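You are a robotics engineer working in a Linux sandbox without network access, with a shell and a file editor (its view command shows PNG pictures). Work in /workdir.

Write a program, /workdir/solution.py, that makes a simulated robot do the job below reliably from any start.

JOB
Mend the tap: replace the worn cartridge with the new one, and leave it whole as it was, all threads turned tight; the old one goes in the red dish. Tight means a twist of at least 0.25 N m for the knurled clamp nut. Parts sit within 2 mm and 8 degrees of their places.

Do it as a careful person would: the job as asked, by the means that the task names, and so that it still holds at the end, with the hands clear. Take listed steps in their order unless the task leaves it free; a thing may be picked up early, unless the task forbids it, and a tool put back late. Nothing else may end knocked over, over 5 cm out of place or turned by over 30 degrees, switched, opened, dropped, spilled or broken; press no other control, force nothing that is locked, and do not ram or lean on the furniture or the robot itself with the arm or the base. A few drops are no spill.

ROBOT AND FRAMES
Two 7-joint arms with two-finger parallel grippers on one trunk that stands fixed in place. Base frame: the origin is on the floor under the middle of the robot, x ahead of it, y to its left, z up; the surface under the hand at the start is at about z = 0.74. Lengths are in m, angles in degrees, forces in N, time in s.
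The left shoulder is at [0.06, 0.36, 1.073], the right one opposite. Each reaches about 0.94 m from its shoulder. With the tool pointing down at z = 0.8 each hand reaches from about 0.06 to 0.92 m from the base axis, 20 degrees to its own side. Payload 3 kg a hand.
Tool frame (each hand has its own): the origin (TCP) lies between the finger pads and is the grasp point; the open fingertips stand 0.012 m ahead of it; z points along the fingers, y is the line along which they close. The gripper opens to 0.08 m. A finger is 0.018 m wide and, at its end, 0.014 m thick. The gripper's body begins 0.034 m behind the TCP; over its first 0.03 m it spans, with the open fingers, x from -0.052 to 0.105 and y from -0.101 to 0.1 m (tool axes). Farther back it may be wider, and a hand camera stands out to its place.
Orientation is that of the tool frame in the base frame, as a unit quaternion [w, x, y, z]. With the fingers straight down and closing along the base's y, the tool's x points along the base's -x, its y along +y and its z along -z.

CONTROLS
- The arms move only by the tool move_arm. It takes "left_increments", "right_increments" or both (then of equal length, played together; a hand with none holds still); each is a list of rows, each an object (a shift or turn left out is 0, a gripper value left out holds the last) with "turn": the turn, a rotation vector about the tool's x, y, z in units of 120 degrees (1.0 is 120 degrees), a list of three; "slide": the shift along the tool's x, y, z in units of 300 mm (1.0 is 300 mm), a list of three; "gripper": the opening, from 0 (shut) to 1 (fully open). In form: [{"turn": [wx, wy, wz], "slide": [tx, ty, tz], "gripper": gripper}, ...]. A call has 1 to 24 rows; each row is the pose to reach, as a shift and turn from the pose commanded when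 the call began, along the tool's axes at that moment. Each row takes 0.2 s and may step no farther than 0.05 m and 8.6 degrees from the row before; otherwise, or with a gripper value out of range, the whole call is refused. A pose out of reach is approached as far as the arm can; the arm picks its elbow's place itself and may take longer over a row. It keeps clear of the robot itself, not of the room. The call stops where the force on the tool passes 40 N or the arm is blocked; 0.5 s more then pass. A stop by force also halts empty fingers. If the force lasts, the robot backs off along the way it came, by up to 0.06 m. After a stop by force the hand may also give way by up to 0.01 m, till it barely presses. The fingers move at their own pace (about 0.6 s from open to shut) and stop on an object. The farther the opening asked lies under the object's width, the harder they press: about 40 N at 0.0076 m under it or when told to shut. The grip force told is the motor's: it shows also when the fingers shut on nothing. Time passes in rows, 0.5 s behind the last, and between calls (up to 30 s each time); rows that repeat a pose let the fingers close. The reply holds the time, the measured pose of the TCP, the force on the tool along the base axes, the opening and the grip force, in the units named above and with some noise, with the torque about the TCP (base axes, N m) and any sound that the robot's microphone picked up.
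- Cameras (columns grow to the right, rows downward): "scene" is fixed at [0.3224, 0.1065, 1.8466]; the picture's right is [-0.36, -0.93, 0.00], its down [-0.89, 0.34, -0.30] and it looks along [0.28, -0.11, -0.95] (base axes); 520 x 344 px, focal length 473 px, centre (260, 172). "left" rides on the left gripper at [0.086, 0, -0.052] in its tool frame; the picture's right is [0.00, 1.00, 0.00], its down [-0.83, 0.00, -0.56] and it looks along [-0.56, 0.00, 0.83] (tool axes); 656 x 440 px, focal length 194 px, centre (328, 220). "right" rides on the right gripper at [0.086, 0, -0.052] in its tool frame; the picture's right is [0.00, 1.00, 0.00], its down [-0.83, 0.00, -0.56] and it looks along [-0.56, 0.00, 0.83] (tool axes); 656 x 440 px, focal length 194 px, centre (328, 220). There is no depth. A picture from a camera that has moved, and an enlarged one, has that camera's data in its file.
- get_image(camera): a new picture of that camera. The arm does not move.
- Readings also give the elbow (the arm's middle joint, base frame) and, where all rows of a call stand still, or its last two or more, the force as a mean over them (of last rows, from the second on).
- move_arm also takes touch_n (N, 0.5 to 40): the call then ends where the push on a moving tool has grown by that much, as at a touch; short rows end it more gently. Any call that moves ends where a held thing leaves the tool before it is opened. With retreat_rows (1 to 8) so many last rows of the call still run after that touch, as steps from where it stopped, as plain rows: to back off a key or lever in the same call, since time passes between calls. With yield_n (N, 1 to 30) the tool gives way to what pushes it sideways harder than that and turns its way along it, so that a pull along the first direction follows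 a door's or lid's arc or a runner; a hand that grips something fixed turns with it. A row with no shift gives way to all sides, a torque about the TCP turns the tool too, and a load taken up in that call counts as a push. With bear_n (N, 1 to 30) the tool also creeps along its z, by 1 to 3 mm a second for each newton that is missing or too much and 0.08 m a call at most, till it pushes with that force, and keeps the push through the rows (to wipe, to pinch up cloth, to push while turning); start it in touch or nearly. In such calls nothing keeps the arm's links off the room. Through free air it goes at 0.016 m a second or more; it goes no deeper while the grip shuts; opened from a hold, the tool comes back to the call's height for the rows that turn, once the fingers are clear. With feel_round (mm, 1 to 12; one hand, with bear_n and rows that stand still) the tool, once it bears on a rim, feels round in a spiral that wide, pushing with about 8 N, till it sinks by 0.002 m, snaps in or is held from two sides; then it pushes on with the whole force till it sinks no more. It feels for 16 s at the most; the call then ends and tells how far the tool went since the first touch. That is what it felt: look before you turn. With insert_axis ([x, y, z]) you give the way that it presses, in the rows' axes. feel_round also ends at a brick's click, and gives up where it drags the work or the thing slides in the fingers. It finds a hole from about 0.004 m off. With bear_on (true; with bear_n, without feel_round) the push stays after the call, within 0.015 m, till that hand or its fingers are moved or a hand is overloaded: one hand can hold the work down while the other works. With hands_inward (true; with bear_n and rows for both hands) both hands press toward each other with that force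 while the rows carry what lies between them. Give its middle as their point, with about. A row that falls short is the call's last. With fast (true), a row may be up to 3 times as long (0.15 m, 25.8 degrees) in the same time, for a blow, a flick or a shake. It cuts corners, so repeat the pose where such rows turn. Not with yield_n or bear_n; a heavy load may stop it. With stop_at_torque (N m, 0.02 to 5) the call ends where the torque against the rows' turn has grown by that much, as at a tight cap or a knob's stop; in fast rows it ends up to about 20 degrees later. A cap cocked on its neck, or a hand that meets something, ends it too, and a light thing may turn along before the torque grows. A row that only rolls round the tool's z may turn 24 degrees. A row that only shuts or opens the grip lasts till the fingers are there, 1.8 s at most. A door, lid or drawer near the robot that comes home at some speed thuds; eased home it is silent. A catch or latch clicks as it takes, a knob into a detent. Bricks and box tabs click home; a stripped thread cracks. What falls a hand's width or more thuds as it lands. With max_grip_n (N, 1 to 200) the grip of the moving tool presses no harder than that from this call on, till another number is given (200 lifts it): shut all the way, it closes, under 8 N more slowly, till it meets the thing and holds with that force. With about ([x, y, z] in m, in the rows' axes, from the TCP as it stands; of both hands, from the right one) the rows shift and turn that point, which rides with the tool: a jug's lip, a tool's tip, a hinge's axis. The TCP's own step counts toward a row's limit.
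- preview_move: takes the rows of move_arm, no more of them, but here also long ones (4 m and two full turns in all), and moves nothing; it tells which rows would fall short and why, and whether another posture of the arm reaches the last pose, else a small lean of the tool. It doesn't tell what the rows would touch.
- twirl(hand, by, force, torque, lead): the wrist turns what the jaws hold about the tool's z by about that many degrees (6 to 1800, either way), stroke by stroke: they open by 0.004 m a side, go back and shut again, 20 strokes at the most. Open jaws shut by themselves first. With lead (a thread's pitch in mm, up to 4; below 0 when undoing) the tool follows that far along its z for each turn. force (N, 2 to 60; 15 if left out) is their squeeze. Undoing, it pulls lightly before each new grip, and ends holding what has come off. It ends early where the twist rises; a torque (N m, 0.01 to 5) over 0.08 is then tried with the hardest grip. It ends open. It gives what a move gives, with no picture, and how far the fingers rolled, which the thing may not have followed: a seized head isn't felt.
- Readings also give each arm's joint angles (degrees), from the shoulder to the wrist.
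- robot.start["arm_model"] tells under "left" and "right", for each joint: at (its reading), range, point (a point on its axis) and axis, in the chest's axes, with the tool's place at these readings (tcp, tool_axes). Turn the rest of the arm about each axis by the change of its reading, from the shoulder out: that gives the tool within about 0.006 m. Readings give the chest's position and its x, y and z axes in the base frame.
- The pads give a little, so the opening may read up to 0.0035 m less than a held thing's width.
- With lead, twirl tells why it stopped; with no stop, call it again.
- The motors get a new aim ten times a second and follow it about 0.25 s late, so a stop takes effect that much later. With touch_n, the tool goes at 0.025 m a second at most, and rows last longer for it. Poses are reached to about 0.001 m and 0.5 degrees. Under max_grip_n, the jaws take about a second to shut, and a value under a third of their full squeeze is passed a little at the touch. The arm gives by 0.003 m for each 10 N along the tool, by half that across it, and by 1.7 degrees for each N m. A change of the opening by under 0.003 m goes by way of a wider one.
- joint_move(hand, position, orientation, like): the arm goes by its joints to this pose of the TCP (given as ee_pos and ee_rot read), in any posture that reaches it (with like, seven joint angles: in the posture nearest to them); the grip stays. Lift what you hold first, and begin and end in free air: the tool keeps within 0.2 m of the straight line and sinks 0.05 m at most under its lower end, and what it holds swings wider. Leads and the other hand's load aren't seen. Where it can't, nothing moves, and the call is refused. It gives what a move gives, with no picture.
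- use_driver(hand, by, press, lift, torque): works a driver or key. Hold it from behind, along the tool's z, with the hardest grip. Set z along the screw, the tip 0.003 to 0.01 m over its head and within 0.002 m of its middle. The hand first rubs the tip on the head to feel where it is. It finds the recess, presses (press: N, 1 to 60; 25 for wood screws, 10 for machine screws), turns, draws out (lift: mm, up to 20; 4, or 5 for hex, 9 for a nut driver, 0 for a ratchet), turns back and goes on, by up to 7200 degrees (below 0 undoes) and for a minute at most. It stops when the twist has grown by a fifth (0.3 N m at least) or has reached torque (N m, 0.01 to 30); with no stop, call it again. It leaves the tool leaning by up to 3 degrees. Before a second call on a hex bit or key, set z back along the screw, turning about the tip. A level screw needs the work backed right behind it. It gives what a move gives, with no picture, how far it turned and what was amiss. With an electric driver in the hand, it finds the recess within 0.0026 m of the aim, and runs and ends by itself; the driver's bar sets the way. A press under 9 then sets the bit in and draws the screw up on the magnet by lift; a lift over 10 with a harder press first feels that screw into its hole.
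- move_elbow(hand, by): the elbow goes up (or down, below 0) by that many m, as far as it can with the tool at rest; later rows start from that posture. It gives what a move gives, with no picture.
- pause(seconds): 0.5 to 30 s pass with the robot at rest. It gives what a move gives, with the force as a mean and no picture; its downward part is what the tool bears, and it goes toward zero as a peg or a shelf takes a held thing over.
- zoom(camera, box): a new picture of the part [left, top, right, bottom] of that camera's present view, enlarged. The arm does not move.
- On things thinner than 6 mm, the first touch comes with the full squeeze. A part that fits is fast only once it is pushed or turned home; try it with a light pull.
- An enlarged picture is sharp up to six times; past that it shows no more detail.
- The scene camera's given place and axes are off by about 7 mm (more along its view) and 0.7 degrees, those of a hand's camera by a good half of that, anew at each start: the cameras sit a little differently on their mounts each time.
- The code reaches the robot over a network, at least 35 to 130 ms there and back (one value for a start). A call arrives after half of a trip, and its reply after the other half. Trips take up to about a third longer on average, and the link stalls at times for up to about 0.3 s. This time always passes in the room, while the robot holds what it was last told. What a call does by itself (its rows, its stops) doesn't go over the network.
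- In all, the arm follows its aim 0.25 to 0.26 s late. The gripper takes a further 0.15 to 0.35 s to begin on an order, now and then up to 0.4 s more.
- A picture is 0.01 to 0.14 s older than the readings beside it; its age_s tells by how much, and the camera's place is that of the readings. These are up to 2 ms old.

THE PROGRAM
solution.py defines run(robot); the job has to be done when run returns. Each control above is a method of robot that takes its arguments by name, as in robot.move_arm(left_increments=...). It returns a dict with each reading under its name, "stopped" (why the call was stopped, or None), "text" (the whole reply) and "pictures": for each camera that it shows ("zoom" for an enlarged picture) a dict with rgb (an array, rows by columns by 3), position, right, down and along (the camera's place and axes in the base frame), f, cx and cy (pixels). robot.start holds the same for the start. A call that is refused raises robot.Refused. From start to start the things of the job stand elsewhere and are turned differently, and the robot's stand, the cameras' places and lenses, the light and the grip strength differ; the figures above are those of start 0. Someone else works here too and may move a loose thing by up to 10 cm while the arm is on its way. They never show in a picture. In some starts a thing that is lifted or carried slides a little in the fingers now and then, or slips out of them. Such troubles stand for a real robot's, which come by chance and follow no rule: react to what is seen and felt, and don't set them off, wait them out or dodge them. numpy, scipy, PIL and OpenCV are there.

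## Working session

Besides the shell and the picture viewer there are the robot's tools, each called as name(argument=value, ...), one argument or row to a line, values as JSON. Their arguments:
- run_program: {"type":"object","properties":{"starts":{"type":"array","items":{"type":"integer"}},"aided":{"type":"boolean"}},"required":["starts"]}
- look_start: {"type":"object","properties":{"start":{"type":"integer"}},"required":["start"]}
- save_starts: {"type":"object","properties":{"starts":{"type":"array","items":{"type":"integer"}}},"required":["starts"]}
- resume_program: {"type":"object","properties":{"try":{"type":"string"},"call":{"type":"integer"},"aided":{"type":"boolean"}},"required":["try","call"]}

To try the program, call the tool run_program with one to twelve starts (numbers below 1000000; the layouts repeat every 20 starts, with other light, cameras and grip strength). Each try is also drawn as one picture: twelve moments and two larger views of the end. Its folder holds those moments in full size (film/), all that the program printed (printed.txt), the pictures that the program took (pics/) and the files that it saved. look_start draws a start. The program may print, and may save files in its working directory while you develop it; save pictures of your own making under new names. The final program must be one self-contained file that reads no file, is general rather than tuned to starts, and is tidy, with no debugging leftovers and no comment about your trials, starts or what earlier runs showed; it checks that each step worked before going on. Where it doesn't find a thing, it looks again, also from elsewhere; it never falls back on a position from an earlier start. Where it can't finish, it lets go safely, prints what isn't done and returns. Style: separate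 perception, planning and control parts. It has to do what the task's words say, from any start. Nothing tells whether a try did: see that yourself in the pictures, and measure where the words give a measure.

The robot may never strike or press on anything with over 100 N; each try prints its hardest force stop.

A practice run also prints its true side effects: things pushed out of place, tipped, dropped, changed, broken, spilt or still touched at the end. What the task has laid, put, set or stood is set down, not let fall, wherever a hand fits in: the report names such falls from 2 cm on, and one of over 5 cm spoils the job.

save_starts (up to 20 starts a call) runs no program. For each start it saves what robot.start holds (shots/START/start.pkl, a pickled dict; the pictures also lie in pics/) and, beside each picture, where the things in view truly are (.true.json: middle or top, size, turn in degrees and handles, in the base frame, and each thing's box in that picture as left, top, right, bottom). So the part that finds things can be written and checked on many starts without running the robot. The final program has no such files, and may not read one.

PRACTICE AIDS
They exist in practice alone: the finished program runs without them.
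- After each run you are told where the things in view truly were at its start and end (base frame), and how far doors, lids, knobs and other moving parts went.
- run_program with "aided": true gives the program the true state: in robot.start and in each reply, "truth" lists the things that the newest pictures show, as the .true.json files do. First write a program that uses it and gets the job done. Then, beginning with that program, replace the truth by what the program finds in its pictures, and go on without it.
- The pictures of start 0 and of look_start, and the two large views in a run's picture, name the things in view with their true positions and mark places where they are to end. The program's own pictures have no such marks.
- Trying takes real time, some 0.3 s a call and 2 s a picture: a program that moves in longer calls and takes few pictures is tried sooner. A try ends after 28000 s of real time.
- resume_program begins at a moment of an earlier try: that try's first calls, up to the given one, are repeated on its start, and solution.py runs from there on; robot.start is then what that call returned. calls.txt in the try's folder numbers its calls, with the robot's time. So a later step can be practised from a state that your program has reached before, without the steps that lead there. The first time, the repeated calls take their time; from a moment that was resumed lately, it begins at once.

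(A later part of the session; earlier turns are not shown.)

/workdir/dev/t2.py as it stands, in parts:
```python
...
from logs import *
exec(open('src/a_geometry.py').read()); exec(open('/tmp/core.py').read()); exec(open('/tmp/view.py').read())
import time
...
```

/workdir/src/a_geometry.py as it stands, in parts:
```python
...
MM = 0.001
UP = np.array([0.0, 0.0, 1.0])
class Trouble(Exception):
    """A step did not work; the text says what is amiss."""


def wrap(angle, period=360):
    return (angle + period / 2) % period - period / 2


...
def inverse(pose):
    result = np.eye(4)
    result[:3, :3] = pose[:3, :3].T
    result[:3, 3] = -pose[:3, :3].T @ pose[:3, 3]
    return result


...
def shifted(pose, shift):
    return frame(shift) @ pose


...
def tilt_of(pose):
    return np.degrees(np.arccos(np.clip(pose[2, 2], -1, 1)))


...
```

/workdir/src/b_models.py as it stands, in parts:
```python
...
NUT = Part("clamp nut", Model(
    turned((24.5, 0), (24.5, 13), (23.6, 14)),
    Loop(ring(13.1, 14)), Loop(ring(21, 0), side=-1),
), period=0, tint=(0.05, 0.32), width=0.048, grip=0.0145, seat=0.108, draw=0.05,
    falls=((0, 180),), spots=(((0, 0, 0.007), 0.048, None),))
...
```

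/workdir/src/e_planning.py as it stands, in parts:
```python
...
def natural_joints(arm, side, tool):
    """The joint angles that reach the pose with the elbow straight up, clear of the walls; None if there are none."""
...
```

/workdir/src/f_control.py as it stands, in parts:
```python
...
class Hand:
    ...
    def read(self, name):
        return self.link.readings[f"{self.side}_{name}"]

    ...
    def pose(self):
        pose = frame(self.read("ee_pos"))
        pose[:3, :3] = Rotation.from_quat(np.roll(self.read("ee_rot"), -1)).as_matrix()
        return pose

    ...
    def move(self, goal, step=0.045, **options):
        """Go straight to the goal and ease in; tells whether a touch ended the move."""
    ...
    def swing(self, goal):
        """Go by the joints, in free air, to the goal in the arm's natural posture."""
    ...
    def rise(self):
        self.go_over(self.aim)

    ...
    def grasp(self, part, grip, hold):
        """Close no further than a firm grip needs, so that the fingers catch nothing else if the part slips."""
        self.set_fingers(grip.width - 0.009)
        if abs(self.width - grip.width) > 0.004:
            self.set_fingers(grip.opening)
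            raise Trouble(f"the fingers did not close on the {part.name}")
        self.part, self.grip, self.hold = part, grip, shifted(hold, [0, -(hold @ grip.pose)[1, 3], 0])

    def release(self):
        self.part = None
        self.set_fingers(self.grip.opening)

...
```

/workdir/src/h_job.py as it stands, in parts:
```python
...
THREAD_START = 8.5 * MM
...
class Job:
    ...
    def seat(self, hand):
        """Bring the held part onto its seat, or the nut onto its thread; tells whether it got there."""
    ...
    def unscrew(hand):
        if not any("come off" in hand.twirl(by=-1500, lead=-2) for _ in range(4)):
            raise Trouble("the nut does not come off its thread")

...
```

```bash
cd /workdir; cat src/e_planning.py src/f_control.py
```

```text
# ======================================================================================
# Planning: which hand takes a part how, and where it sets it down
# ======================================================================================

SIDES = {"left": 1, "right": -1}
OTHER = {"left": "right", "right": "left"}
ARM_LENGTH = 0.705
WRIST_RANGE = 145
TRAVEL_HEIGHT = 0.225
ROOM = 0.02


def shoulder(side):
    return np.array([0.06, 0.36 * SIDES[side], 1.073])


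def easy_yaw(side, position):
    """The hand's yaw at this position with its wrist in the middle of its range."""
    x, y, _ = position - shoulder(side)
    return np.degrees(np.arctan2(y, x)) - 45 * SIDES[side]


def easy_pose(side, position):
    return tool_pose(position, easy_yaw(side, position))


def stretch(side, tool):
    """How much of its length the arm needs to bring its wrist joint to where this pose wants it."""
    x, y, z = apply(inverse(backed(tool, 0.21)), shoulder(side))
    return np.hypot(np.hypot(x, y) - 0.088, z) / ARM_LENGTH


def within_reach(side, tool):
    """The pose, drawn towards the shoulder as far as is needed."""
    inward = (shoulder(side) - tool[:3, 3]) * [1, 1, 0]
    poses = (shifted(tool, share * inward) for share in np.arange(0, 1, 0.005))
    return next((pose for pose in poses if stretch(side, pose) <= 1), tool)


def strain(side, tool):
    """How awkward the pose is for the arm; infinite where it cannot get there."""
    length = stretch(side, tool)
    wrist = abs(wrap(tool_angles(tool)[0] - easy_yaw(side, tool[:3, 3]))) / WRIST_RANGE
    return np.inf if max(length, wrist) > 1 else length ** 4 + 0.5 * wrist ** 2


def natural_joints(arm, side, tool):
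    """The joint angles that reach the pose with the elbow straight up, clear of the walls; None if there are none."""
    home = frame(arm["tcp"])
    home[:3, :3] = np.transpose(arm["tool_axes"])
    goal = shifted(tool, arm["point"][0] - shoulder(side))

    def miss(free):
        pose = home
        for point, axis, turn in reversed([*zip(arm["point"], arm["axis"], np.insert(free, 2, 0) - arm["at"])]):
            pose = swung(pose, point, turn * np.array(axis))
        return difference(pose, goal) / [MM, MM, MM, 0.3, 0.3, 0.3]

    yaw = easy_yaw(side, tool[:3, 3])
    wrist = np.clip(SIDES[side] * wrap(tool_angles(tool)[0] - yaw), -WRIST_RANGE, WRIST_RANGE) - 45
    guess = [-SIDES[side] * yaw - 45, 15, 110, 0, 60, wrist]
    found = least_squares(miss, guess, bounds=np.delete(arm["range"], 2, axis=0).T + [[4], [-4]], max_nfev=25)
    return np.insert(found.x, 2, 0) if found.cost < 1 else None


@dataclass(frozen=True, eq=False)
class Grip:
    """A way to take a part, and the pose in which the part can be set down from it."""

    pose: np.ndarray  # the hand in the part's frame
    width: float  # of the part between the fingers
    opening: float  # of the fingers as they come
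    rest: np.ndarray

    def passes(self, part):
        """Whether the fingers are clear of the rest of the part as they close."""
        return gripper(self.width + 4 * MM).distance(apply(inverse(self.pose), part.model.skin)).min() > 0


def is_plain(hold):
    """Whether the hand holds the part from straight above its top, as fitting it needs."""
    return tilt_of(hold) > 172


def top_grips(part, leans=(0,)):
    """Grips from above the part's top, each with its cost."""
    for spin, lean in itertools.product(range(0, 360, 15), leans):
        pose = backed(frame(part.grip * UP, spin, pitch=180 + lean), 4 * MM if lean else 0)
        grip = Grip(pose, part.width, min(part.width + 0.03, 0.08), frame())
        if grip.passes(part):
            yield abs(wrap(spin, 180)) / 90 * {0: 0, 180: 0.3, 360: 1}[part.period] + (3 if lean else 0), grip


def fallen_grips(part, pose):
    """Grips on a part that lies on its side or its head, each with its cost; best if the other hand can take over."""
    floor, rest = apply(pose, part.model.corners)[:, 2].min(), grounded(part.model, pose)
    for (point, width, across), spin, lean in itertools.product(part.spots, range(0, 360, 15), (0, -25, 25)):
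        closing = pose[:3, :3] @ (heading(spin) if across is None else np.multiply(across, 1 - spin / 90))
        if abs(closing[2]) < 0.26 and (across is None or spin % 180 == 0):
            tool = tool_pose(apply(pose, point), np.degrees(np.arctan2(closing[1], closing[0])) - 90)
            tool = at_height(tool @ frame(pitch=lean), max(tool[2, 3], floor + (0.0165 if lean else 0.0145)))
            grip = Grip(inverse(pose) @ tool, width, min(width + 0.018, 0.08), rest)
            if grip.passes(part):
                passing = min((cost for cost, _ in second_grips(part, grip)), default=6)
                yield 5 * abs(closing[2]) + abs(lean) / 25 + passing, grip


def second_grips(part, held):
    """Grips for the other hand on a part that is held already, with costs for coming close to the first hand."""
    first = gripper(held.opening)
    for cost, grip in top_grips(part):
        ways = [inverse(backed(grip.pose, back)) @ backed(held.pose, away)
                for back, away in ((0, 0), (0.025, 0), (0, 0.025))]
        second = gripper(grip.opening)
        gap = min(second.distance(np.vstack([apply(way, first.skin) for way in ways])).min(),
                  first.distance(np.vstack([apply(inverse(way), second.skin) for way in ways])).min())
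        if gap > 3 * MM:
            yield cost + 3 * max(0, 1 - gap / 0.015), grip


def clearances(model, poses, points):
    """The gap between the points and each of the model's solids at the worst of these poses, up to ROOM."""
    near = points[flat_distance(points, poses[0][:3, 3]) < 0.2]
    local = np.vstack([apply(inverse(pose), near) for pose in poses])
    return np.array([solid.distance(local).min(initial=ROOM) for solid in model.solids])


def crowding(scene, model, poses, obstacles):
    """The cost of too little room for the model. Clutter is known only by its bounds, so it forbids nothing."""
    known, unknown = (clearances(model, poses, points) for points in (obstacles, scene.clutter))
    return 6 * np.sum((1 - np.minimum(known, unknown) / ROOM) ** 2) if known.min() > 1.5 * MM else np.inf


def wall_gap(scene, points):
    return np.minimum(points[..., 1] - scene.walls[0], scene.walls[1] - points[..., 1])


def hand_cost(scene, side, tool, opening, obstacles):
    """The cost of having the open hand come down to this pose."""
    hand = gripper(opening)
    cost, corners = strain(side, tool), apply(tool, hand.corners)
    gap = wall_gap(scene, corners).min()
    if np.isinf(cost) or corners[:, 2].min() < scene.height - MM or gap < 0:
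        return np.inf
    cost += 6 * max(0, 1 - gap / 0.06) ** 2
    way = [tool, backed(tool, 0.02), *(shifted(backed(tool, 0.04), rise * UP) for rise in (0, 0.04))]
    return cost + crowding(scene, hand, way, obstacles)


def seatings(scene, part, side, hold):
    """The hand's poses that put the held part on its seat, each with its cost."""
    for turn in range(0, 360, part.period or 15):
        tool = scene.seat(part) @ frame(yaw=turn) @ inverse(hold)
        yield strain(side, tool), tool


def cheapest(options, what):
    cost, *choice = min(options, key=lambda option: option[0], default=(np.inf,))
    if np.isinf(cost):
        raise Trouble(f"no hand can {what}")
    return choice


def plan_grip(scene, part, sides, onward):
    """The hand and its grip on the part; onward(side, hold) tells whether the hand could go on from there."""
    pose, on_tap = scene.pose(part), scene.on_tap(part)
    obstacles = scene.obstacles(part, *([TAP, *scene.mounted] if on_tap else []))
    grips = top_grips(part, (0,) if on_tap else (0, -20, 20)) if tilt_of(pose) < 45 else fallen_grips(part, pose)
    options = []
    for (cost, grip), side in itertools.product(grips, sides):
        cost += hand_cost(scene, side, pose @ grip.pose, grip.opening, obstacles)
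        if np.isfinite(cost):
            options.append((cost + (0 if onward(side, inverse(grip.pose)) else 3), side, grip))
    return cheapest(options, f"get hold of the {part.name}")


def plan_seating(scene, part, side, hold):
    return cheapest(seatings(scene, part, side, hold), f"bring the {part.name} to the tap")[0]


def plan_setting(scene, part, side, hold, grip, places):
    """The pose in which to set the held part down at the best of the places, given with their costs."""
    obstacles, options = scene.obstacles(part), []
    for (cost, place), yaw in itertools.product(places, range(0, 360, 20)):
        pose = frame(place, yaw) @ grip.rest
        cost += hand_cost(scene, side, pose @ inverse(hold), grip.opening, obstacles)
        if np.isfinite(cost):
            overhang = not scene.top[tuple(cell_of(apply(pose, part.model.corners)).T)].all()
            options.append((cost + crowding(scene, part.model, [pose], obstacles) + 3 * overhang, pose))
    return cheapest(options, f"set the {part.name} down")[0]


def parking_places(scene, part, sides, near):
    """The best few places on bare table that these hands reach: roomy, and away from tall things, edges and walls."""
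    obstacles = np.vstack([scene.obstacles(part), scene.clutter])
    low, tall = scene.bare.copy(), np.ones_like(scene.bare)
    low[tuple(cell_of(obstacles).T)] = False
    tall[tuple(cell_of(obstacles[obstacles[:, 2] > scene.height + 0.04]).T)] = False
    room, headroom, inland = (ndimage.distance_transform_edt(np.pad(free, 1))[1:-1, 1:-1] * CELL
                              for free in (low, tall, scene.top))
    wants = [(12, 0.08 - room), (6, 0.16 - headroom), (8, 0.13 - inland), (8, 0.22 - wall_gap(scene, CELLS)),
             *((10, flat_distance(CELLS, shoulder(side)) - 0.67) for side in sides)]
    costs = flat_distance(CELLS, near) + sum(weight * np.maximum(lack, 0) for weight, lack in wants)
    costs[room < 0.045] = np.inf
    for _ in range(4):
        best = np.unravel_index(costs.argmin(), costs.shape)
        yield costs[best] * 3, np.r_[CELLS[best], scene.height]
        costs[flat_distance(CELLS, CELLS[best]) < 0.04] = np.inf


def plan_handover(scene, arms, part, side, hold, held):
    """The holding hand's pose, leaning towards the other hand above the table, and the other hand's grip.

    None if the hands would be in each other's way."""
    middle = np.array([0.52, 0, scene.height + 0.33])
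    options = []
    for cost, grip in second_grips(part, replace(held, pose=inverse(hold))):
        between = hold @ grip.pose
        lean = (-SIDES[side] * tilt_of(between) / 2, 0)
        for yaw in range(0, 360, 15):
            tool = tool_pose(middle, yaw, lean)
            mirrored = (tool @ between)[:3, 2] @ (tool[:3, 2] * [1, -1, 1])
            options.append((cost + strain(side, tool) + strain(OTHER[side], tool @ between) + 10 * (1 - mirrored),
                            tool, grip))
    for cost, tool, grip in sorted(options, key=lambda option: option[0])[:12]:
        poses = ((side, tool), (OTHER[side], tool @ hold @ grip.pose))
        if cost < 10 and all(natural_joints(arms[arm], arm, pose) is not None for arm, pose in poses):
            return tool, grip
    return None


def plan_route(scene, side, start, goal):
    """The poses that lead up, over the things on the table and to above the goal."""
    way = np.linspace(start[:3, 3], goal[:3, 3], 12)
    passed = scene.clutter[flat_distance(scene.clutter[:, None], way).min(axis=1) < 0.07]
    height = max(scene.height + TRAVEL_HEIGHT, passed[:, 2].max(initial=0) + 0.07)
    rise = [at_height(start, height)] if start[2, 3] < height - 0.005 else []
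    return [within_reach(side, pose) for pose in (*rise, at_height(goal, max(height, goal[2, 3])))]


def calibration_poses(side, tap):
    """Poses that show the tap from all round, some leaning and some off to a side."""
    for turn, lean, ahead, aside in ((-110, 0, 0.04, 0.05), (-50, -24, 0.02, 0), (15, 20, -0.06, 0),
                                     (70, 0, -0.04, -0.05), (125, -22, 0, 0.03)):
        yaw = easy_yaw(side, tap[:3, 3]) + turn
        position = tap[:3, 3] + ahead * heading(yaw) + aside * heading(yaw + 90) + 0.265 * UP
        yield within_reach(side, tool_pose(position, yaw, lean * heading(yaw - 90)[:2]))


def vantages(scene, side, place):
    """Poses that show a place from three sides, past whatever the hand holds."""
    for turn, aside in ((0, 0.08), (110, -0.08), (-110, 0.08)):
        yaw = easy_yaw(side, place) + turn
        position = np.r_[place[:2], scene.height + 0.29] + aside * heading(yaw + 90)
        position[:2] = np.clip(position[:2], [0.42, scene.walls[0] + 0.16], [np.inf, scene.walls[1] - 0.16])
        yield within_reach(side, tool_pose(position, yaw))


def nearest_side(place):
    return min(SIDES, key=lambda side: flat_distance(place, shoulder(side)))


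def lookout(side, turn=0):
    return tool_pose((0.52, 0.25 * SIDES[side], 1.15), turn)


def lookouts(scene, side, place):
    """Hands, poses and areas for a search: round the place if one is given, then everywhere."""
    for pose in vantages(scene, side, place) if place is not None else ():
        yield side, pose, flat_distance(CELLS, place) < 0.25
    for turn, looker in itertools.product((0, 50, -50), (side, OTHER[side])):
        yield looker, lookout(looker, turn), scene.top


def rest_pose(side):
    return tool_pose((0.5, 0.35 * SIDES[side], 1.3), 0)


# ======================================================================================
# Control: the arms, their fingers and their cameras
# ======================================================================================


class Link:
    """The robot's controls, its latest readings and what it has heard."""

    def __init__(self, robot):
        self.robot, self.readings, self.sounds = robot, dict(robot.start), ""
        self.arms = robot.start["arm_model"]

    def call(self, control, **arguments):
        try:
            reply = getattr(self.robot, control)(**arguments)
        except self.robot.Refused as refusal:
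            raise Trouble(f"the robot refused {control} ({refusal})") from refusal
        self.readings.update(reply)
        self.sounds += reply.get("heard") or ""
        return reply


class Hand:
    """One arm. Its rows count from the pose last commanded, which aim keeps track of.

    While it holds a part, grip is how that was taken and hold is the part's pose in the tool frame."""

    def __init__(self, link, scene, side):
        self.link, self.scene, self.side, self.mount = link, scene, side, MOUNT
        self.partner = self.part = self.grip = self.hold = None
        self.resync()

    def read(self, name):
        return self.link.readings[f"{self.side}_{name}"]

    @property
    def pose(self):
        pose = frame(self.read("ee_pos"))
        pose[:3, :3] = Rotation.from_quat(np.roll(self.read("ee_rot"), -1)).as_matrix()
        return pose

    @property
    def width(self):
        return self.read("gripper_width")

    def distance(self, pose):
        return np.linalg.norm(self.pose[:3, 3] - pose[:3, 3])

    def resync(self):
        self.aim, self.doubt = self.pose, 1.0

    def check_hold(self, reply):
        if self.part and ("left the tool" in (reply["stopped"] or "") or self.width < self.grip.width - 0.006):
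            part, self.scene.lost[self.part] = self.part, self.pose[:3, 3]
            self.release()
            raise Trouble(f"the {part.name} slipped out of the fingers")

    def play(self, poses, opening=None, **options):
        """Run through the poses in one call."""
        rows = []
        for pose in poses:
            step = difference(inverse(self.aim) @ pose, np.eye(4))
            rows.append({"slide": list(step[:3] / 0.3), "turn": list(step[3:] / 120)})
            if opening is not None:
                rows[-1]["gripper"] = opening / 0.08
        reply = self.link.call("move_arm", **{f"{self.side}_increments": rows}, **options)
        self.doubt += (4 * np.linalg.norm(poses[-1][:3, 3] - self.aim[:3, 3])) ** 2
        self.aim = poses[-1]
        if reply["stopped"] or "bear_n" in options or self.distance(self.aim) > 0.008:
            self.resync()
        self.check_hold(reply)
        return reply

    def move(self, goal, step=0.045, **options):
        """Go straight to the goal and ease in; tells whether a touch ended the move."""
        yaw, lean = tool_angles(goal)
        middle = easy_yaw(self.side, goal[:3, 3])
        end = np.r_[goal[:3, 3], middle + wrap(yaw - middle), lean]
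        while True:
            yaw, lean = tool_angles(self.aim)
            by_joint = easy_yaw(self.side, self.aim[:3, 3]) + SIDES[self.side] * (45 + self.read("joint angles")[6])
            start = np.r_[self.aim[:3, 3], by_joint + wrap(yaw - by_joint), lean]
            if flat_distance(end, start) < 0.1 and abs(wrap(end[3] - start[3])) < 30:
                end[3] = start[3] + wrap(end[3] - start[3])
            change = end - start
            length = max(np.linalg.norm(change[:3]), np.linalg.norm(change[3:]) * step / 7.5, 1e-6)
            count = int(np.ceil(length / step))
            shares = [row / count for row in range(1, min(count, 19) + 1)]
            if count <= 19:
                easing = [1 - rest / length for rest in (0.02, 0.008, 0.002) if rest < 0.7 * length / count]
                shares[-1:] = [*easing, 1, 1]
            poses = [tool_pose(row[:3], row[3], row[4:]) for row in start + np.outer(shares, change)]
            reply = self.play(poses, **options)
            if reply["stopped"] and "touch_n" in options:
                return True
            if reply["stopped"] or self.distance(poses[-1]) > 0.015:
                raise Trouble(f"the {self.side} arm did not get to its goal")
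            if count <= 19:
                self.correct_aim(length)
                return False

    def correct_aim(self, length):
        """Readings are noisy and sums of rows drift: after a free move, weigh one against the other."""
        if length > 0.0015 and np.linalg.norm(self.read("wrist_force")) < 2.5:
            gain = (self.doubt + 0.01) / (self.doubt + 1.01)
            self.aim, self.doubt = nudged(self.aim, gain * difference(self.pose, self.aim)), gain

    def swing(self, goal):
        """Go by the joints, in free air, to the goal in the arm's natural posture."""
        joints = natural_joints(self.link.arms[self.side], self.side, goal)
        if joints is None:
            raise Trouble(f"the {self.side} arm has no good posture for its goal")
        orientation = np.roll(Rotation.from_matrix(goal[:3, :3]).as_quat(), 1)
        reply = self.link.call("joint_move", hand=self.side, position=goal[:3, 3].tolist(),
                               orientation=orientation.tolist(), like=joints.tolist())
        self.resync()
        self.check_hold(reply)
        if self.distance(goal) > 0.01:
            raise Trouble(f"the {self.side} arm did not get to its goal")

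    def straighten(self):
        """Take back the swing that the elbow gathers as the hand goes about, if this pose allows it."""
        swung_out = abs(self.read("joint angles")[2]) > 15
        if swung_out and natural_joints(self.link.arms[self.side], self.side, self.aim) is not None:
            self.swing(self.aim)

    def go_over(self, goal):
        for pose in plan_route(self.scene, self.side, self.aim, goal):
            if np.linalg.norm(difference(pose, self.aim) / [MM, MM, MM, 1, 1, 1]) > 3:
                self.move(pose)
                self.straighten()

    def rise(self):
        self.go_over(self.aim)

    def rest(self):
        self.go_over(rest_pose(self.side))

    def travel(self, goal):
        """Go to above the goal, with the other hand out of the way."""
        self.partner.rest()
        self.go_over(goal)

    def approach(self, goal, **options):
        """Come to the goal from above, unless it is close by."""
        if self.distance(goal) > 0.025:
            self.travel(goal)
        self.move(goal, **options)

    def set_fingers(self, opening):
        self.link.call("move_arm", **{f"{self.side}_increments": [{"gripper": max(opening, 0) / 0.08}]})

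    def grasp(self, part, grip, hold):
        """Close no further than a firm grip needs, so that the fingers catch nothing else if the part slips."""
        self.set_fingers(grip.width - 0.009)
        if abs(self.width - grip.width) > 0.004:
            self.set_fingers(grip.opening)
            raise Trouble(f"the fingers did not close on the {part.name}")
        self.part, self.grip, self.hold = part, grip, shifted(hold, [0, -(hold @ grip.pose)[1, 3], 0])

    def release(self):
        self.part = None
        self.set_fingers(self.grip.opening)

    def feel_in(self):
        """Press gently and feel round till what is held sinks into its place."""
        self.play([self.aim] * 3, bear_n=8, feel_round=3)

    def twirl(self, **arguments):
        """Turn what lies between the fingers; tells why that ended, if it ended early."""
        reply = self.link.call("twirl", hand=self.side, force=20, **arguments)
        self.resync()
        return reply["stopped"] or ""

    def look(self, point=None, size=None):
        """A picture of the hand's camera: whole, or enlarged to show so many m around the point."""
        if point is None:
            picture = self.link.call("get_image", camera=self.side)["pictures"][self.side]
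        else:
            whole = self.link.robot.start["pictures"][self.side]
            limits = np.array(whole["rgb"].shape[1::-1], float)
            x, y, depth = apply(inverse(self.pose @ self.mount), point)
            scale = whole["f"] / max(depth, 0.02)
            half = limits / 2 * np.clip(scale * size / limits[1], 1 / 6, 1)
            middle = np.clip([whole["cx"] + scale * x, whole["cy"] + scale * y], half, limits - half)
            box = [*map(float, middle - half), *map(float, middle + half)]
            picture = self.link.call("zoom", camera=self.side, box=box)["pictures"]["zoom"]
        load = [(self.part.model, self.hold)] if self.part else []
        return View(picture, self.pose, self.mount, [(gripper(self.width), np.eye(4)), *load])

    def closeup(self, thing, pose, margin=0.03):
        return self.look(apply(pose, thing.model.middle), 0.8 * np.linalg.norm(thing.model.size) + margin)
```

```bash
cd /workdir; cat src/g_scout.py src/h_job.py; cat dev/tail.py dev/probe.py dev/lg.sh dev/base.py
```

```text
# ======================================================================================
# Looking: taking the cameras to where they show what the job needs to know
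# ======================================================================================


class Scout:
    """Finds and checks things with the hands' cameras, and keeps the scene up to date."""

    def __init__(self, hands, scene):
        self.hands, self.scene = hands, scene

    def survey(self):
        scene = self.scene
        self.overviews()
        self.search(TAP, "right")
        for side in ("right", "left"):
            self.calibrate_camera(self.hands[side])
        views = self.overviews()
        self.search(DISH, "right")
        with contextlib.suppress(Trouble):
            self.search(TRAY, "left")
        self.search(NEW, "right")
        scene.carve_clutter(views)

    def overviews(self):
        views = []
        for hand in self.hands.values():
            hand.travel(lookout(hand.side))
            views.append(hand.look())
        self.scene.outline_table(views)
        return views

    def calibrate_camera(self, hand):
        scene, guess = self.scene, self.scene.pose(TAP)
        views = self.views_from(hand, calibration_poses(hand.side, guess), TAP, guess, 0)
        mount, seen = calibrate(views, guess, [(part.model, part.seat) for part in scene.mounted])
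        if seen.score < FAINT:
            raise Trouble("the views of the tap do not agree")
        hand.mount, scene.loose[TAP], scene.height = mount, seen.pose, seen.pose[2, 3]

    @staticmethod
    def views_from(hand, stations, thing, pose, margin):
        views = []
        for station in stations:
            hand.travel(station)
            views.append(hand.closeup(thing, pose, margin))
        return views

    def views_round(self, hand, thing, pose):
        return self.views_from(hand, vantages(self.scene, hand.side, pose[:3, 3]), thing, pose, 0.06)

    def inspect(self, hand, thing):
        """See that the thing is where it is thought to be, and note its exact pose. In doubt the hand goes round it."""
        scene, pose = self.scene, self.scene.pose(thing)
        seen = scene.fit_again([hand.closeup(thing, pose)], thing)
        if seen.score < CLEAR:
            seen = scene.fit_again(self.views_round(hand, thing, pose), thing)
        if seen.score < FAINT:
            scene.lose(thing)
            raise Trouble(f"the {thing.name} is not where it was")
        scene.note(thing, seen.pose)

    @staticmethod
    def measure_hold(hand):
        """Note where the part sits in the fingers; tells whether that could be seen."""
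        seen = fit_held(hand.closeup(hand.part, hand.pose @ hand.hold), hand.part, hand.hold)
        if seen.score > FAINT:
            hand.hold = seen.pose
        return seen.score > FAINT

    @staticmethod
    def locate_offered(taker):
        """The pose of the part that the other hand holds out to this one."""
        giver = taker.partner
        part, guess, others = giver.part, giver.pose @ giver.hold, [(gripper(giver.width), giver.pose)]
        spins = range(-45, 45, 5) if part.model is CARTRIDGE else (0,)
        guesses = [guess @ frame(yaw=spin) for spin in spins]
        freedom = (2 * MM, 2 * MM, 2 * MM, 2, 2, 2)
        seen = locate([taker.closeup(part, guess)], part.model, guesses, (4 * MM,) * 3, freedom, others, keep=6)
        return seen.pose if seen.score > FAINT else guess

    def check_seat(self, hand, part):
        """Tell whether the part that the hand has just let go sits on its seat."""
        scene, seat = self.scene, self.scene.seat(part)
        seen = scene.fit_on_tap([hand.closeup(part, shifted(seat, 0.01 * UP), 0.05)], part, (-4, 0, 4))
        if seen.score > CLEAR:
            scene.note(part, seen.pose)
        if part not in scene.mounted:
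            self.look_on_tap(hand, part)
        return part in scene.mounted

    def look_on_tap(self, hand, part):
        """Look from all round whether the part is on the tap, and note how it sits there."""
        scene = self.scene
        scene.forget(part)
        views = self.views_round(hand, part, shifted(scene.seat(part), part.draw / 2 * UP))
        seen = scene.fit_askew(views, part, scene.fit_on_tap(views, part, range(0, part.period or 1, 10)))
        rise = apply(seen.pose, part.model.middle)[2] - apply(scene.seat(part), part.model.middle)[2]
        if seen.score > FAIR and rise > -2.5 * MM:
            scene.note(part, seen.pose)

    def check_dish(self):
        """Tell whether the worn cartridge is in the dish."""
        self.find(TAP, DISH, WORN)
        place = self.scene.pose(DISH)[:3, 3]
        hand = self.hands[nearest_side(place)]
        hand.travel(easy_pose(hand.side, place))
        for thing in (WORN, DISH):
            self.inspect(hand, thing)
        return self.scene.in_dish(WORN)

    def find(self, *things):
        """Search for those of the things whose pose is not known."""
        scene = self.scene
        for thing in things:
            if scene.pose(thing) is None:
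                place = scene.lost[thing]
                side = nearest_side(place)
                if isinstance(thing, Part) and flat_distance(place, scene.pose(TAP)[:3, 3]) < 0.1:
                    self.look_on_tap(self.hands[side], thing)
                if scene.pose(thing) is None:
                    self.search(thing, side, place)

    def search(self, thing, side, place=None):
        """Look for the thing from one station after another. A part that was lost at a place may have fallen."""
        fallen = isinstance(thing, Part) and place is not None
        for looker, station, area in lookouts(self.scene, side, place):
            self.hands[looker].travel(station)
            for seen in self.candidates(self.hands[looker], thing, area, fallen):
                if fallen or seen.score < (FAIR if thing is TAP else CLEAR):
                    seen = self.look_closer(thing, seen.pose, fallen)
                if seen.score > FAIR:
                    self.scene.note(thing, seen.pose)
                    return
        raise Trouble(f"the {thing.name} is not found")

    def candidates(self, hand, thing, area, fallen):
        """The best fits in enlarged pictures of the places that the whole picture hints at."""
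        view, found = hand.look(), []
        reach = 0.035 + thing.model.size[:2].min() / 3
        tints = dict.fromkeys([thing.tint, None] if isinstance(thing, Part) else [thing.tint])
        for place in itertools.chain(*(itertools.islice(self.scene.hints(view, thing, t, area), 6) for t in tints)):
            closeup = hand.look(place + thing.model.middle[2] * UP, 2 * reach + thing.model.size.max())
            found.append(self.scene.fit_around([closeup], thing, place, reach, fallen))
            if found[-1].score > CLEAR:
                break
        return sorted((seen for seen in found if seen.score > HINT), key=lambda seen: -seen.score)[:2]

    def look_closer(self, thing, pose, fallen):
        scene, middle = self.scene, apply(pose, thing.model.middle)
        views = self.views_round(self.hands[nearest_side(middle)], thing, pose)
        seen = scene.fit_around(views, thing, np.r_[middle[:2], scene.floor(middle)], 0.025, fallen)
        return scene.fit_askew(views, thing, seen) if fallen else seen


# ======================================================================================
# The job
# ======================================================================================

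ATTEMPTS = 7
THREAD_START = 8.5 * MM
TORQUES = (0.4, 0.4, 0.4, 0.32)


class Job:
    """Each step starts from what is known of the scene, so that it can be begun anew after a mishap."""

    def __init__(self, robot):
        self.link, self.scene = Link(robot), Scene()
        self.hands = {side: Hand(self.link, self.scene, side) for side in SIDES}
        for side, hand in self.hands.items():
            hand.partner = self.hands[OTHER[side]]
        self.scout = Scout(self.hands, self.scene)

    def steps(self):
        yield "look the table over", self.scout.survey
        for part in (LEVER, DOME, NUT):
            yield f"take the {part.name} off", functools.partial(self.put_aside, part)
        yield "put the worn cartridge in the red dish", self.discard
        for part in (NEW, NUT, DOME, LEVER):
            yield f"fit the {part.name}", functools.partial(self.fit, part)
        yield "see that the worn cartridge is still in the dish", self.confirm_discarded
        yield "clear the hands", self.withdraw

    # ---- taking and setting down

    def holder(self):
        return next((hand for hand in self.hands.values() if hand.part), None)

    def take(self, part, onward=lambda side, hold: True):
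        """The hand that holds the part so that onward(side, hold) agrees; it is set down in between if need be."""
        for _ in range(4):
            hand = self.holder() or self.pick(part, onward)
            if onward(hand.side, hand.hold):
                return hand
            self.park(self.hand_over(hand) if tilt_of(hand.grip.rest) > 0 else hand, SIDES)
        raise Trouble(f"the {part.name} cannot be held as is needed")

    def reach_for(self, part, onward):
        """Bring a hand to just above the part, looking at it on the way; returns the hand and its grip."""
        scene, scout = self.scene, self.scout
        scout.find(TAP, part)
        side, grip = plan_grip(scene, part, SIDES, onward)
        hand = self.hands[side]
        hand.travel(backed(scene.pose(part) @ grip.pose, 0.04))
        scout.inspect(hand, TAP if part in scene.mounted else part)
        _, grip = plan_grip(scene, part, [side], onward)
        hand.approach(backed(scene.pose(part) @ grip.pose, 0.04), opening=grip.opening)
        if not scene.on_tap(part):
            scout.inspect(hand, part)
            hand.approach(backed(scene.pose(part) @ grip.pose, 0.04))
        return hand, grip

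    def pick(self, part, onward):
        """Grip the part and lift it clear; returns the hand."""
        scene = self.scene
        hand, grip = self.reach_for(part, onward)
        pose, on_tap = scene.pose(part), scene.on_tap(part)
        scene.lose(part)
        if hand.move(pose @ grip.pose, step=0.005, touch_n=5) and hand.distance(pose @ grip.pose) > 0.004:
            raise Trouble("the fingers met something on their way down")
        hold = inverse(hand.pose) @ pose
        if part is NUT and on_tap and tilt_of(pose) < 5 and pose[2, 3] < scene.seat(NUT)[2, 3] + THREAD_START:
            self.unscrew(hand)
        hand.grasp(part, grip, hold)
        if hand.move(shifted(hand.aim, (part.draw if on_tap else 0.02) * UP), step=0.004, touch_n=15):
            hand.release()
            raise Trouble("it does not come free")
        hand.rise()
        return hand

    def hand_over(self, giver):
        """Let the other hand take the held part from above its top, if it can; returns the hand that then has it."""
        taker, part = giver.partner, giver.part
        giver.travel(lookout(giver.side))
        self.scout.measure_hold(giver)
        plan = plan_handover(self.scene, self.link.arms, part, giver.side, giver.hold, giver.grip)
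        if plan is None:
            return giver
        tool, grip = plan
        try:
            giver.swing(tool)
            taker.swing(backed(tool @ giver.hold @ grip.pose, 0.09))
            taker.move(backed(tool @ giver.hold @ grip.pose, 0.04), opening=grip.opening)
            pose = self.scout.locate_offered(taker)
            if taker.move(pose @ grip.pose, step=0.005, touch_n=4) and taker.distance(pose @ grip.pose) > 0.004:
                raise Trouble(f"the fingers met the {part.name} as it was passed")
            taker.grasp(part, grip, inverse(taker.pose) @ pose)
            giver.release()
        finally:
            for hand in (taker, giver) if giver.part else (giver, taker):
                hand.move(backed(hand.aim, 0.06))
            for hand in (giver, taker):
                hand.swing(lookout(hand.side))
        return taker

    def set_down(self, hand, pose):
        """Lower the held part till it rests at the pose, let go, and look that it stays."""
        part = hand.part
        hand.approach(shifted(pose @ inverse(hand.hold), 0.025 * UP))
        self.scout.measure_hold(hand)
        tool = pose @ inverse(hand.hold)
        hand.move(shifted(tool, 0.01 * UP), step=0.005, touch_n=3)
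        if not hand.move(shifted(tool, -0.008 * UP), step=0.002, touch_n=3) or hand.pose[2, 3] > tool[2, 3] + 0.006:
            raise Trouble("it did not come to rest where it was to be set down")
        self.scene.note(part, pose)
        hand.release()
        hand.rise()
        self.scout.inspect(hand, part)

    def park(self, hand, sides):
        """Set the held part down on the table where the hands of these sides reach it."""
        places = parking_places(self.scene, hand.part, sides, self.scene.loose.get(TAP, hand.pose)[:3, 3])
        self.set_down(hand, plan_setting(self.scene, hand.part, hand.side, hand.hold, hand.grip, places))

    def put_aside(self, part):
        hand = self.take(part)
        self.park(hand, [hand.side])

    def discard(self):
        scene, scout = self.scene, self.scout
        scout.find(TAP, DISH)
        hand = self.take(WORN, lambda side, hold: stretch(side, easy_pose(side, scene.pose(DISH)[:3, 3])) <= 1)
        hand.travel(easy_pose(hand.side, scene.pose(DISH)[:3, 3]))
        scout.inspect(hand, DISH)
        middle = scene.pose(DISH)[:3, 3] + 4 * MM * UP
        self.set_down(hand, plan_setting(scene, WORN, hand.side, hand.hold, hand.grip, [(0, middle)]))
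        scout.inspect(hand, DISH)
        if not scene.in_dish(WORN):
            raise Trouble("the worn cartridge is not in the dish")

    def confirm_discarded(self):
        if self.holder() or not self.scout.check_dish():
            self.discard()

    # ---- work at the tap

    def fit(self, part):
        scene = self.scene

        def can_seat(side, hold):
            return is_plain(hold) and any(np.isfinite(cost) for cost, _ in seatings(scene, part, side, hold))

        self.scout.find(TAP)
        hand = self.take(part, can_seat)
        if not (self.seat(hand) or self.seat(hand)):
            self.park(hand, [hand.side])
            raise Trouble("it does not go onto its seat")
        scene.lost[part] = hand.pose[:3, 3]
        hand.release()
        tight = part is not NUT or self.screw_on(hand)
        if not self.scout.check_seat(hand, part):
            raise Trouble("it is not seen on its seat")
        if not tight:
            raise Trouble("it does not get tight")
        hand.rise()

    def seat(self, hand):
        """Bring the held part onto its seat, or the nut onto its thread; tells whether it got there."""
        scene, part = self.scene, hand.part
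        hand.travel(plan_seating(scene, part, hand.side, hand.hold))
        self.scout.inspect(hand, TAP)
        for _ in range(3):
            hold = hand.hold
            hand.approach(shifted(plan_seating(scene, part, hand.side, hold), (part.draw + 0.006) * UP))
            if not self.scout.measure_hold(hand):
                return False
            change = difference(hand.hold, hold)
            if max(abs(change[:2])) < 0.8 * MM and max(abs(change[3:])) < 1.5:
                break
        tool = plan_seating(scene, part, hand.side, hand.hold)
        self.link.sounds = ""

        def arrived():
            low = hand.pose[2, 3] - tool[2, 3] < (THREAD_START if part is NUT else 2 * MM)
            return low and (part is not LEVER or "snap" in self.link.sounds)

        hand.move(shifted(tool, -0.006 * UP), step=0.003, touch_n=4)
        for _ in range(2):
            if not arrived():
                hand.feel_in()
        return arrived()

    def face_nut(self, hand, rise):
        """Put the open fingers squarely round the nut, with the wrist in the middle of its range."""
        position = self.scene.seat(NUT)[:3, 3] + (NUT.grip + rise) * UP
        hand.move(easy_pose(hand.side, position), opening=hand.grip.opening)

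    @staticmethod
    def unscrew(hand):
        if not any("come off" in hand.twirl(by=-1500, lead=-2) for _ in range(4)):
            raise Trouble("the nut does not come off its thread")

    def screw_on(self, hand):
        """Run the nut down till the twist has risen to one of the torques, which are all well over what is asked."""
        self.face_nut(hand, 5 * MM)
        hand.twirl(by=800, lead=2)
        for torque in TORQUES:
            self.face_nut(hand, MM)
            if "rose" in hand.twirl(by=1500, lead=2, torque=torque):
                return True
        return False

    # ---- ending

    def withdraw(self):
        for hand in sorted(self.hands.values(), key=lambda hand: hand.pose[2, 3]):
            hand.rest()

    def let_go(self, hand):
        """Lower the held part straight down till it rests on something, and open the fingers."""
        hand.move(at_height(hand.aim, self.scene.height), step=0.005, touch_n=3)
        hand.release()

    def give_up(self):
        """Set down what is held and clear the hands, as far as that goes."""
        for action in (lambda hand: self.park(hand, [hand.side]), self.let_go):
            if self.holder():
                attempt("set the held part down", lambda: self.holder() and action(self.holder()), 2)
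        attempt("clear the hands", self.withdraw, 2)


def attempt(name, step, count):
    """Try the step up to so many times; tells whether it worked."""
    for _ in range(count):
        try:
            step()
            return True
        except Trouble as trouble:
            print(f"Trying to {name}: {trouble}.")
    return False


def run(robot):
    job = Job(robot)
    steps = list(job.steps())
    for index, (name, step) in enumerate(steps):
        if not attempt(name, step, ATTEMPTS):
            job.give_up()
            print("Not done: " + "; ".join(name for name, _ in steps[index:]) + ".")
            return
    print("The tap is mended.")


# ---- dev logging
import pickle as _pk, time as _tm, traceback as _tb, sys as _sys
np.set_printoptions(precision=4,suppress=True,linewidth=170)
_F=open('log.txt','w'); _print=print; _PATH=[]
def print(*a,**k):
    _print(*a,file=_F,flush=True)
    if not str(a[0]).startswith((' ','#')): _print(f'[{_N[0]}]',*a)
_LOG=[]; _N=[0]; _J=[None]; _TRUTH={}
_NAMES={LEVER:'tap lever',DOME:'chrome dome cover',NUT:'knurled clamp nut',WORN:'worn cartridge',NEW:'new cartridge',TAP:'mixer tap',DISH:'red dish',TRAY:'grey parts tray'}
_call=Link.call
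def _c(self,control,**k):
    _N[0]+=1; r=_call(self,control,**k)
    for t in r.get('truth') or []: _TRUTH[t['name']]=t
    if 'left_elbow' in r: _PATH.append(dict(call=_N[0],control=control,**{k:r[k] for k in r if k.startswith(('left_','right_'))}))
    if control=='twirl' or 'blocked' in (r.get('stopped') or ''): print('      >>',r['text'][r['text'].find('chest axes'):][-400:].replace('\n',' | '))
    st=r.get('stopped'); side=k.get('hand') or k.get('camera') or ('left' if 'left_increments' in k else 'right'); fn=_sys._getframe(1).f_code.co_name
    if control=='joint_move' or r.get('heard') or (st and 'as much as' not in st) or control=='twirl' or 'bear_n' in k or 'stop_at_torque' in k or 'touch_n' in k or fn=='set_fingers':
        print(f"      #{_N[0]} t={r['t']:.0f} {side[0]} {control if control!='move_arm' else fn} {[x for x in k if 'incr' not in x]} p={r[side+'_ee_pos']} F={r[side+'_wrist_force']} Tz={r[side+'_ft_torque'][2]} w={r[side+'_gripper_width']} g={r[side+'_grasp_force']} {r.get('heard') or ''} {(st or '')[:110]} {r.get('fingers rolled','')} {r[side+'_joint angles'] if control in ('joint_move','twirl') else ''}")
    return r
Link.call=_c
def _wrap(owner,name):
    f=getattr(owner,name) if owner else globals()[name]
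    def g(*a,**k):
        t0=_tm.time(); r=f(*a,**k)
        th=next(x for x in a if isinstance(x,Thing)); v=a[0] if name=='fit_held' else a[1][0]; nv=1 if name=='fit_held' else len(a[1])
        pose=v.tool@r.pose if name=='fit_held' else r.pose; extra=''
        if name=='fit_held': d=difference(r.pose,a[2]); extra=f'change {(d[:3]*1000).round(1)} {d[3:].round(1)} hold {(r.pose[:3,3]*1000).round(1)}'
        if name=='fit_on_tap': extra=f'gap {(difference(r.pose,a[0].seat(th))[:3]*1000).round(1)}'
        t=_TRUTH.get(_NAMES[th])
        if t: extra+=f" err {((apply(pose,th.model.middle)-t['centre'])*1000).round(1)} tyaw {t['yaw']} ttilt {t['tilt']}"
        print(f"   #{_N[0]} {name}{nv} {th.name} s={r.score:.2f} p={pose[:3,3]} yaw={yaw_of(pose):.1f} tilt={tilt_of(pose):.1f} {extra} ({_tm.time()-t0:.1f}s)")
        [e.update(kind=name,thing=th.name,pose=pose,score=r.score) for e in _LOG[-nv:]]
        return r
    setattr(owner,name,g) if owner else globals().__setitem__(name,g)
for _n in [n for n in dir(Scene) if n.startswith('fit_')]: _wrap(Scene,_n)
_wrap(None,'fit_held')
_look=Hand.look
def _l(self,*a,**k):
    v=_look(self,*a,**k); S=_J[0].scene
    _LOG.append(dict(call=_N[0],side=self.side,jpg=cv2.imencode('.png',v.rgb.astype(np.uint8))[1],f=v.f,c=v.centre+.5,tool=v.tool,mount=v.mount,width=self.width,truth=dict(_TRUTH),
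        loose={t.name:p for t,p in S.loose.items()},mounted=[t.name for t in S.mounted],held=(self.part.name,self.hold) if self.part else None,height=S.height))
    return v
Hand.look=_l
_cal=calibrate
def calibrate(*a):
    m,s=_cal(*a); print(f'   calibrate s={s.score:.2f} mount',(difference(m,MOUNT)*[1e3,1e3,1e3,1,1,1]).round(2),'tap',s.pose[:3,3],round(yaw_of(s.pose),2)); return m,s
def _trace(name):
    f=getattr(Job,name)
    def g(self,*a,**k):
        print(f"#{_N[0]} t={self.link.readings['t']:.0f} {name}",[x.name for x in a if isinstance(x,Thing)],[x.side for x in a if isinstance(x,Hand)]); return f(self,*a,**k)
    setattr(Job,name,g)
for _n in ('pick','park','discard','fit','seat','hand_over','withdraw'): _trace(_n)
_init=Job.__init__
def _i(self,robot): _J[0]=self; _init(self,robot)
Job.__init__=_i
_run=run
def run(robot):
    try: _run(robot)
    except Exception: _tb.print_exc(file=_sys.stdout)
    finally:
        S=_J[0].scene; _pk.dump(dict(path=_PATH,log=_LOG,top=S.top,bare=S.bare,clutter=S.clutter),open('log.pkl','wb'))


# ---- dev: injected drops
_RNG=[None]; _ARM=[None]; P_DROP=0.75
_attempt=attempt
def attempt(name,step,count):
    if _RNG[0] is None: _RNG[0]=np.random.default_rng(int(abs(_J[0].link.readings['left_ee_pos'][0]*1e4+_J[0].link.readings['right_ee_pos'][1]*1e7)))
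    on=name.startswith(('take','put','fit')) and _RNG[0].random()<(1 if 'cartridge' in name else P_DROP)
    _ARM[0]=_RNG[0].uniform(0.01,0.04) if on and not name.startswith('fit') else _RNG[0].uniform(0.02,0.13) if on else None
    return _attempt(name,step,4)
def _drop(h):
    print(f'INJECT drop {h.part.name} {_ARM[0]:.3f} at {h.pose[:3,3]}'); _ARM[0]=None
    h.play([shifted(h.aim,[.002*k,0,.01*k]) for k in (1,2,3,3)],opening=min(.08,h.grip.width+0.008))
    h.check_hold({'stopped':'left the tool'})
_rise=Hand.rise
def _r(self):
    if self.part and _ARM[0]:
        self.move(nudged(shifted(self.aim,_ARM[0]*UP),[0,0,0,*_RNG[0].normal(0,5,2),0])); _drop(self)
    _rise(self)
Hand.rise=_r
_ch=Hand.check_hold
def _k(self,reply):
    _ch(self,reply)
#!/bin/bash
# lg.sh run from to  (call numbers)
d=$(ls -d /workdir/runs/$1* | head -1); f=$d/log.txt; [ -f $f ] || f=$d/printed.txt
awk -v a=${2:-0} -v b=${3:-99999} '{ if (match($0,/#[0-9]+/)) n=substr($0,RSTART+1,RLENGTH-1)+0; if (n>=a && n<=b) print }' $f | sed 's/; the commanded pose.*//; s/stopped in row \([0-9]*\) ([a-z]* hand): the force on the tool changed by as much as was asked/TOUCH\1/; s/ ttilt 0//; s/ tilt=0.0//; s/ ([0-9.]*s)$//; s/  */ /g' | cut -c1-${4:-190}
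import os; os.environ["OPENBLAS_NUM_THREADS"]="1"
import sys,time,json; sys.path.insert(0,'/workdir/dev')
from logs import *
np.set_printoptions(precision=3,suppress=True,linewidth=170)
for _f in sorted(glob.glob('/workdir/src/*.py')): exec(compile(open(_f).read(),_f,'exec'))
RUNS=['024_start1','024_start2']+[f'026_start{i}' for i in range(3,9)]
def draw(view,items,k=1):
    im=cv2.resize(view.rgb,None,fx=k,fy=k,interpolation=cv2.INTER_CUBIC).clip(0,255).astype(np.uint8)
    for it in items:
        o=Outline(view,*it)
        for p in o.pixels: 
            q=((p+0.5)*k-0.5).round().astype(int); im[q[1]:q[1]+1+(k>0.9),q[0]:q[0]+1+(k>0.9)]=(0,255,0)
    return im
NAMES={LEVER:'tap lever',DOME:'chrome dome cover',NUT:'knurled clamp nut',WORN:'worn cartridge',NEW:'new cartridge',TAP:'mixer tap',DISH:'red dish',TRAY:'grey parts tray'}
SHORT=dict(lever=LEVER,dome=DOME,nut=NUT,old=WORN,new=NEW)
def true_pose(T,n):
    t=T[NAMES[n]]; p=np.array(t['centre']); p[2]=t['foot_top_z'][0]
    if n is LEVER: p-=0.0345*heading(t['yaw'])
    if n is TAP: p-=0.0275*heading(t['yaw'])
    return frame(p,t['yaw'])
CAL=pickle.load(open('/workdir/dev/cal.pkl','rb'))
def tool(e):
    T=frame(e['pos']); T[:3,:3]=e['rot']; return T
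def V(e,C=np.eye(4)): return View(e['pic'],tool(e),MOUNT@C,[(gripper(e['width']),np.eye(4))])
def start_views(s):
    d=pickle.load(open(f'/workdir/shots/{s}/start.pkl','rb')); T={}
    for f in glob.glob(f'/workdir/shots/{s}/pics/*.true.json'):
        j=json.load(open(f)); j=j if isinstance(j,list) else j.get('things',j)
        for t in j: T[t['name']]=t
    out=[]
    for h in('left','right'):
        w,x,y,z=d[h+'_ee_rot']; P=frame(d[h+'_ee_pos']); P[:3,:3]=Rotation.from_quat([x,y,z,w]).as_matrix()
        out.append(View(d['pictures'][h],P,MOUNT,[(gripper(d[h+'_gripper_width']),np.eye(4))]))
    return out,T
THINGS={t.name:t for t in NAMES}
def loadn(name): return pickle.load(open(glob.glob('/workdir/runs/'+name+'*')[0]+'/log.pkl','rb'))
def VN(e): return View(dict(rgb=cv2.imdecode(e['jpg'],1),f=e['f'],cx=e['c'][0],cy=e['c'][1]),e['tool'],e['mount'],[(gripper(e['width']),np.eye(4))]+([(THINGS[e['held'][0]].model,e['held'][1])] if e['held'] and e.get('kind')!='fit_held' else []))
def scene_of(e,D=None):
    S=Scene(); S.loose={THINGS[k]:v for k,v in e['loose'].items()}; S.mounted=[THINGS[k] for k in e['mounted']]; S.height=e['height']
    if D: S.top,S.bare,S.clutter=D['top'],D['bare'],D['clutter']
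    return S
```

```bash
cd /workdir; cp -r src src_v2; python - <<'EOF'
import re
def sub(f,a,b):
    s=open(f).read(); assert s.count(a)==1,(f,a,s.count(a)); open(f,'w').write(s.replace(a,b))
# refusal of straighten tolerated
sub('src/a_geometry.py','''    """A step did not work; the text says what is amiss."""
''','''    """A step did not work; the text says what is amiss."""


class Refusal(Trouble):
    """A move was not begun, so everything is as it was."""
''')
sub('src/f_control.py','raise Trouble(f"the robot refused','raise Refusal(f"the robot refused')
sub('src/f_control.py','raise Trouble(f"the {self.side} arm has no good posture','raise Refusal(f"the {self.side} arm has no good posture')
sub('src/f_control.py','''        swung_out = abs(self.read("joint angles")[2]) > 15
        if swung_out and natural_joints(self.link.arms[self.side], self.side, self.aim) is not None:
            self.swing(self.aim)
''','''        if abs(self.read("joint angles")[2]) > 15:
            with contextlib.suppress(Refusal):
                self.swing(self.aim)
''')
# nut lying loose
sub('src/h_job.py','''        hold = inverse(hand.pose) @ pose
        if part is NUT and on_tap and tilt_of(pose) < 5 and pose[2, 3] < scene.seat(NUT)[2, 3] + THREAD_START:
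            self.unscrew(hand)
        hand.grasp(part, grip, hold)
        if hand.move(shifted(hand.aim, (part.draw if on_tap else 0.02) * UP), step=0.004, touch_n=15):
            hand.release()
            raise Trouble("it does not come free")
        hand.rise()
        return hand
''','''        hold = inverse(hand.pose) @ pose

        def lift(force):
            hand.grasp(part, grip, hold)
            if hand.move(shifted(hand.aim, (part.draw if on_tap else 0.02) * UP), step=0.004, touch_n=force):
                hand.release()
            return hand.part is part

        if part is NUT and on_tap and (pose[2, 3] < scene.seat(NUT)[2, 3] + THREAD_HELD or not lift(6)):
            self.unscrew(hand)
        if not (hand.part or lift(15)):
            raise Trouble("it does not come free")
        hand.rise()
        return hand
''')
sub('src/h_job.py','THREAD_START = 8.5 * MM','THREAD_HELD, THREAD_START = 4.5 * MM, 8.5 * MM')
EOF
grep -h "twirl" runs/033_start2/log.txt | cut -c1-330; grep -h ">>" runs/033_start2/log.txt | cut -c1-500
```

```text
      #87 t=224 l twirl ['hand', 'force', 'by', 'lead'] p=[0.6956, 0.0178, 0.8668] F=[-0.4, -0.4, -0.6] Tz=0.01 w=0.073 g=0.0   -960.0 [40.9, 45.3, -16.1, 83.4, 14.0, 53.1, 107.9]
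      #88 t=243 l twirl ['hand', 'force', 'by', 'lead'] p=[0.6956, 0.0169, 0.872] F=[0.6, 0.3, 0.0] Tz=-0.01 w=0.0482 g=18.1  it has come off its thread and is still held -180.0 [40.2, 44.8, -15.2, 83.2, 13.0, 53.6, 108.2]
      #176 t=466 l twirl ['hand', 'force', 'by', 'lead'] p=[0.6957, 0.0169, 0.8633] F=[0.0, -0.1, 0.5] Tz=0.0 w=0.0733 g=0.0   800.0 [19.0, 45.4, 11.8, 82.7, -9.3, 53.3, -40.1]
      #178 t=534 l twirl ['hand', 'force', 'by', 'lead', 'torque'] p=[0.6957, 0.0177, 0.8611] F=[0.0, -0.8, -1.3] Tz=-0.01 w=0.0731 g=0.0  the twist at the wrist rose to the torque asked for 484.0 [23.7, 45.2, 6.0, 82.4, -5.3, 53.3, -4.3]
      >> chest axes: [[1.0, 0.0, 0.0], [0.0, 1.0, 0.0], [0.0, 0.0, 1.0]] | fingers rolled: -960.0 | strokes: 6
      >> chest axes: [[1.0, 0.0, 0.0], [0.0, 1.0, 0.0], [0.0, 0.0, 1.0]] | fingers rolled: -180.0 | strokes: 2 | stopped: it has come off its thread and is still held
      >> chest axes: [[1.0, 0.0, 0.0], [0.0, 1.0, 0.0], [0.0, 0.0, 1.0]] | fingers rolled: 800.0 | strokes: 6
      >> chest axes: [[1.0, 0.0, 0.0], [0.0, 1.0, 0.0], [0.0, 0.0, 1.0]] | fingers rolled: 484.0 | strokes: 8 | stopped: the twist at the wrist rose to the torque asked for
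```

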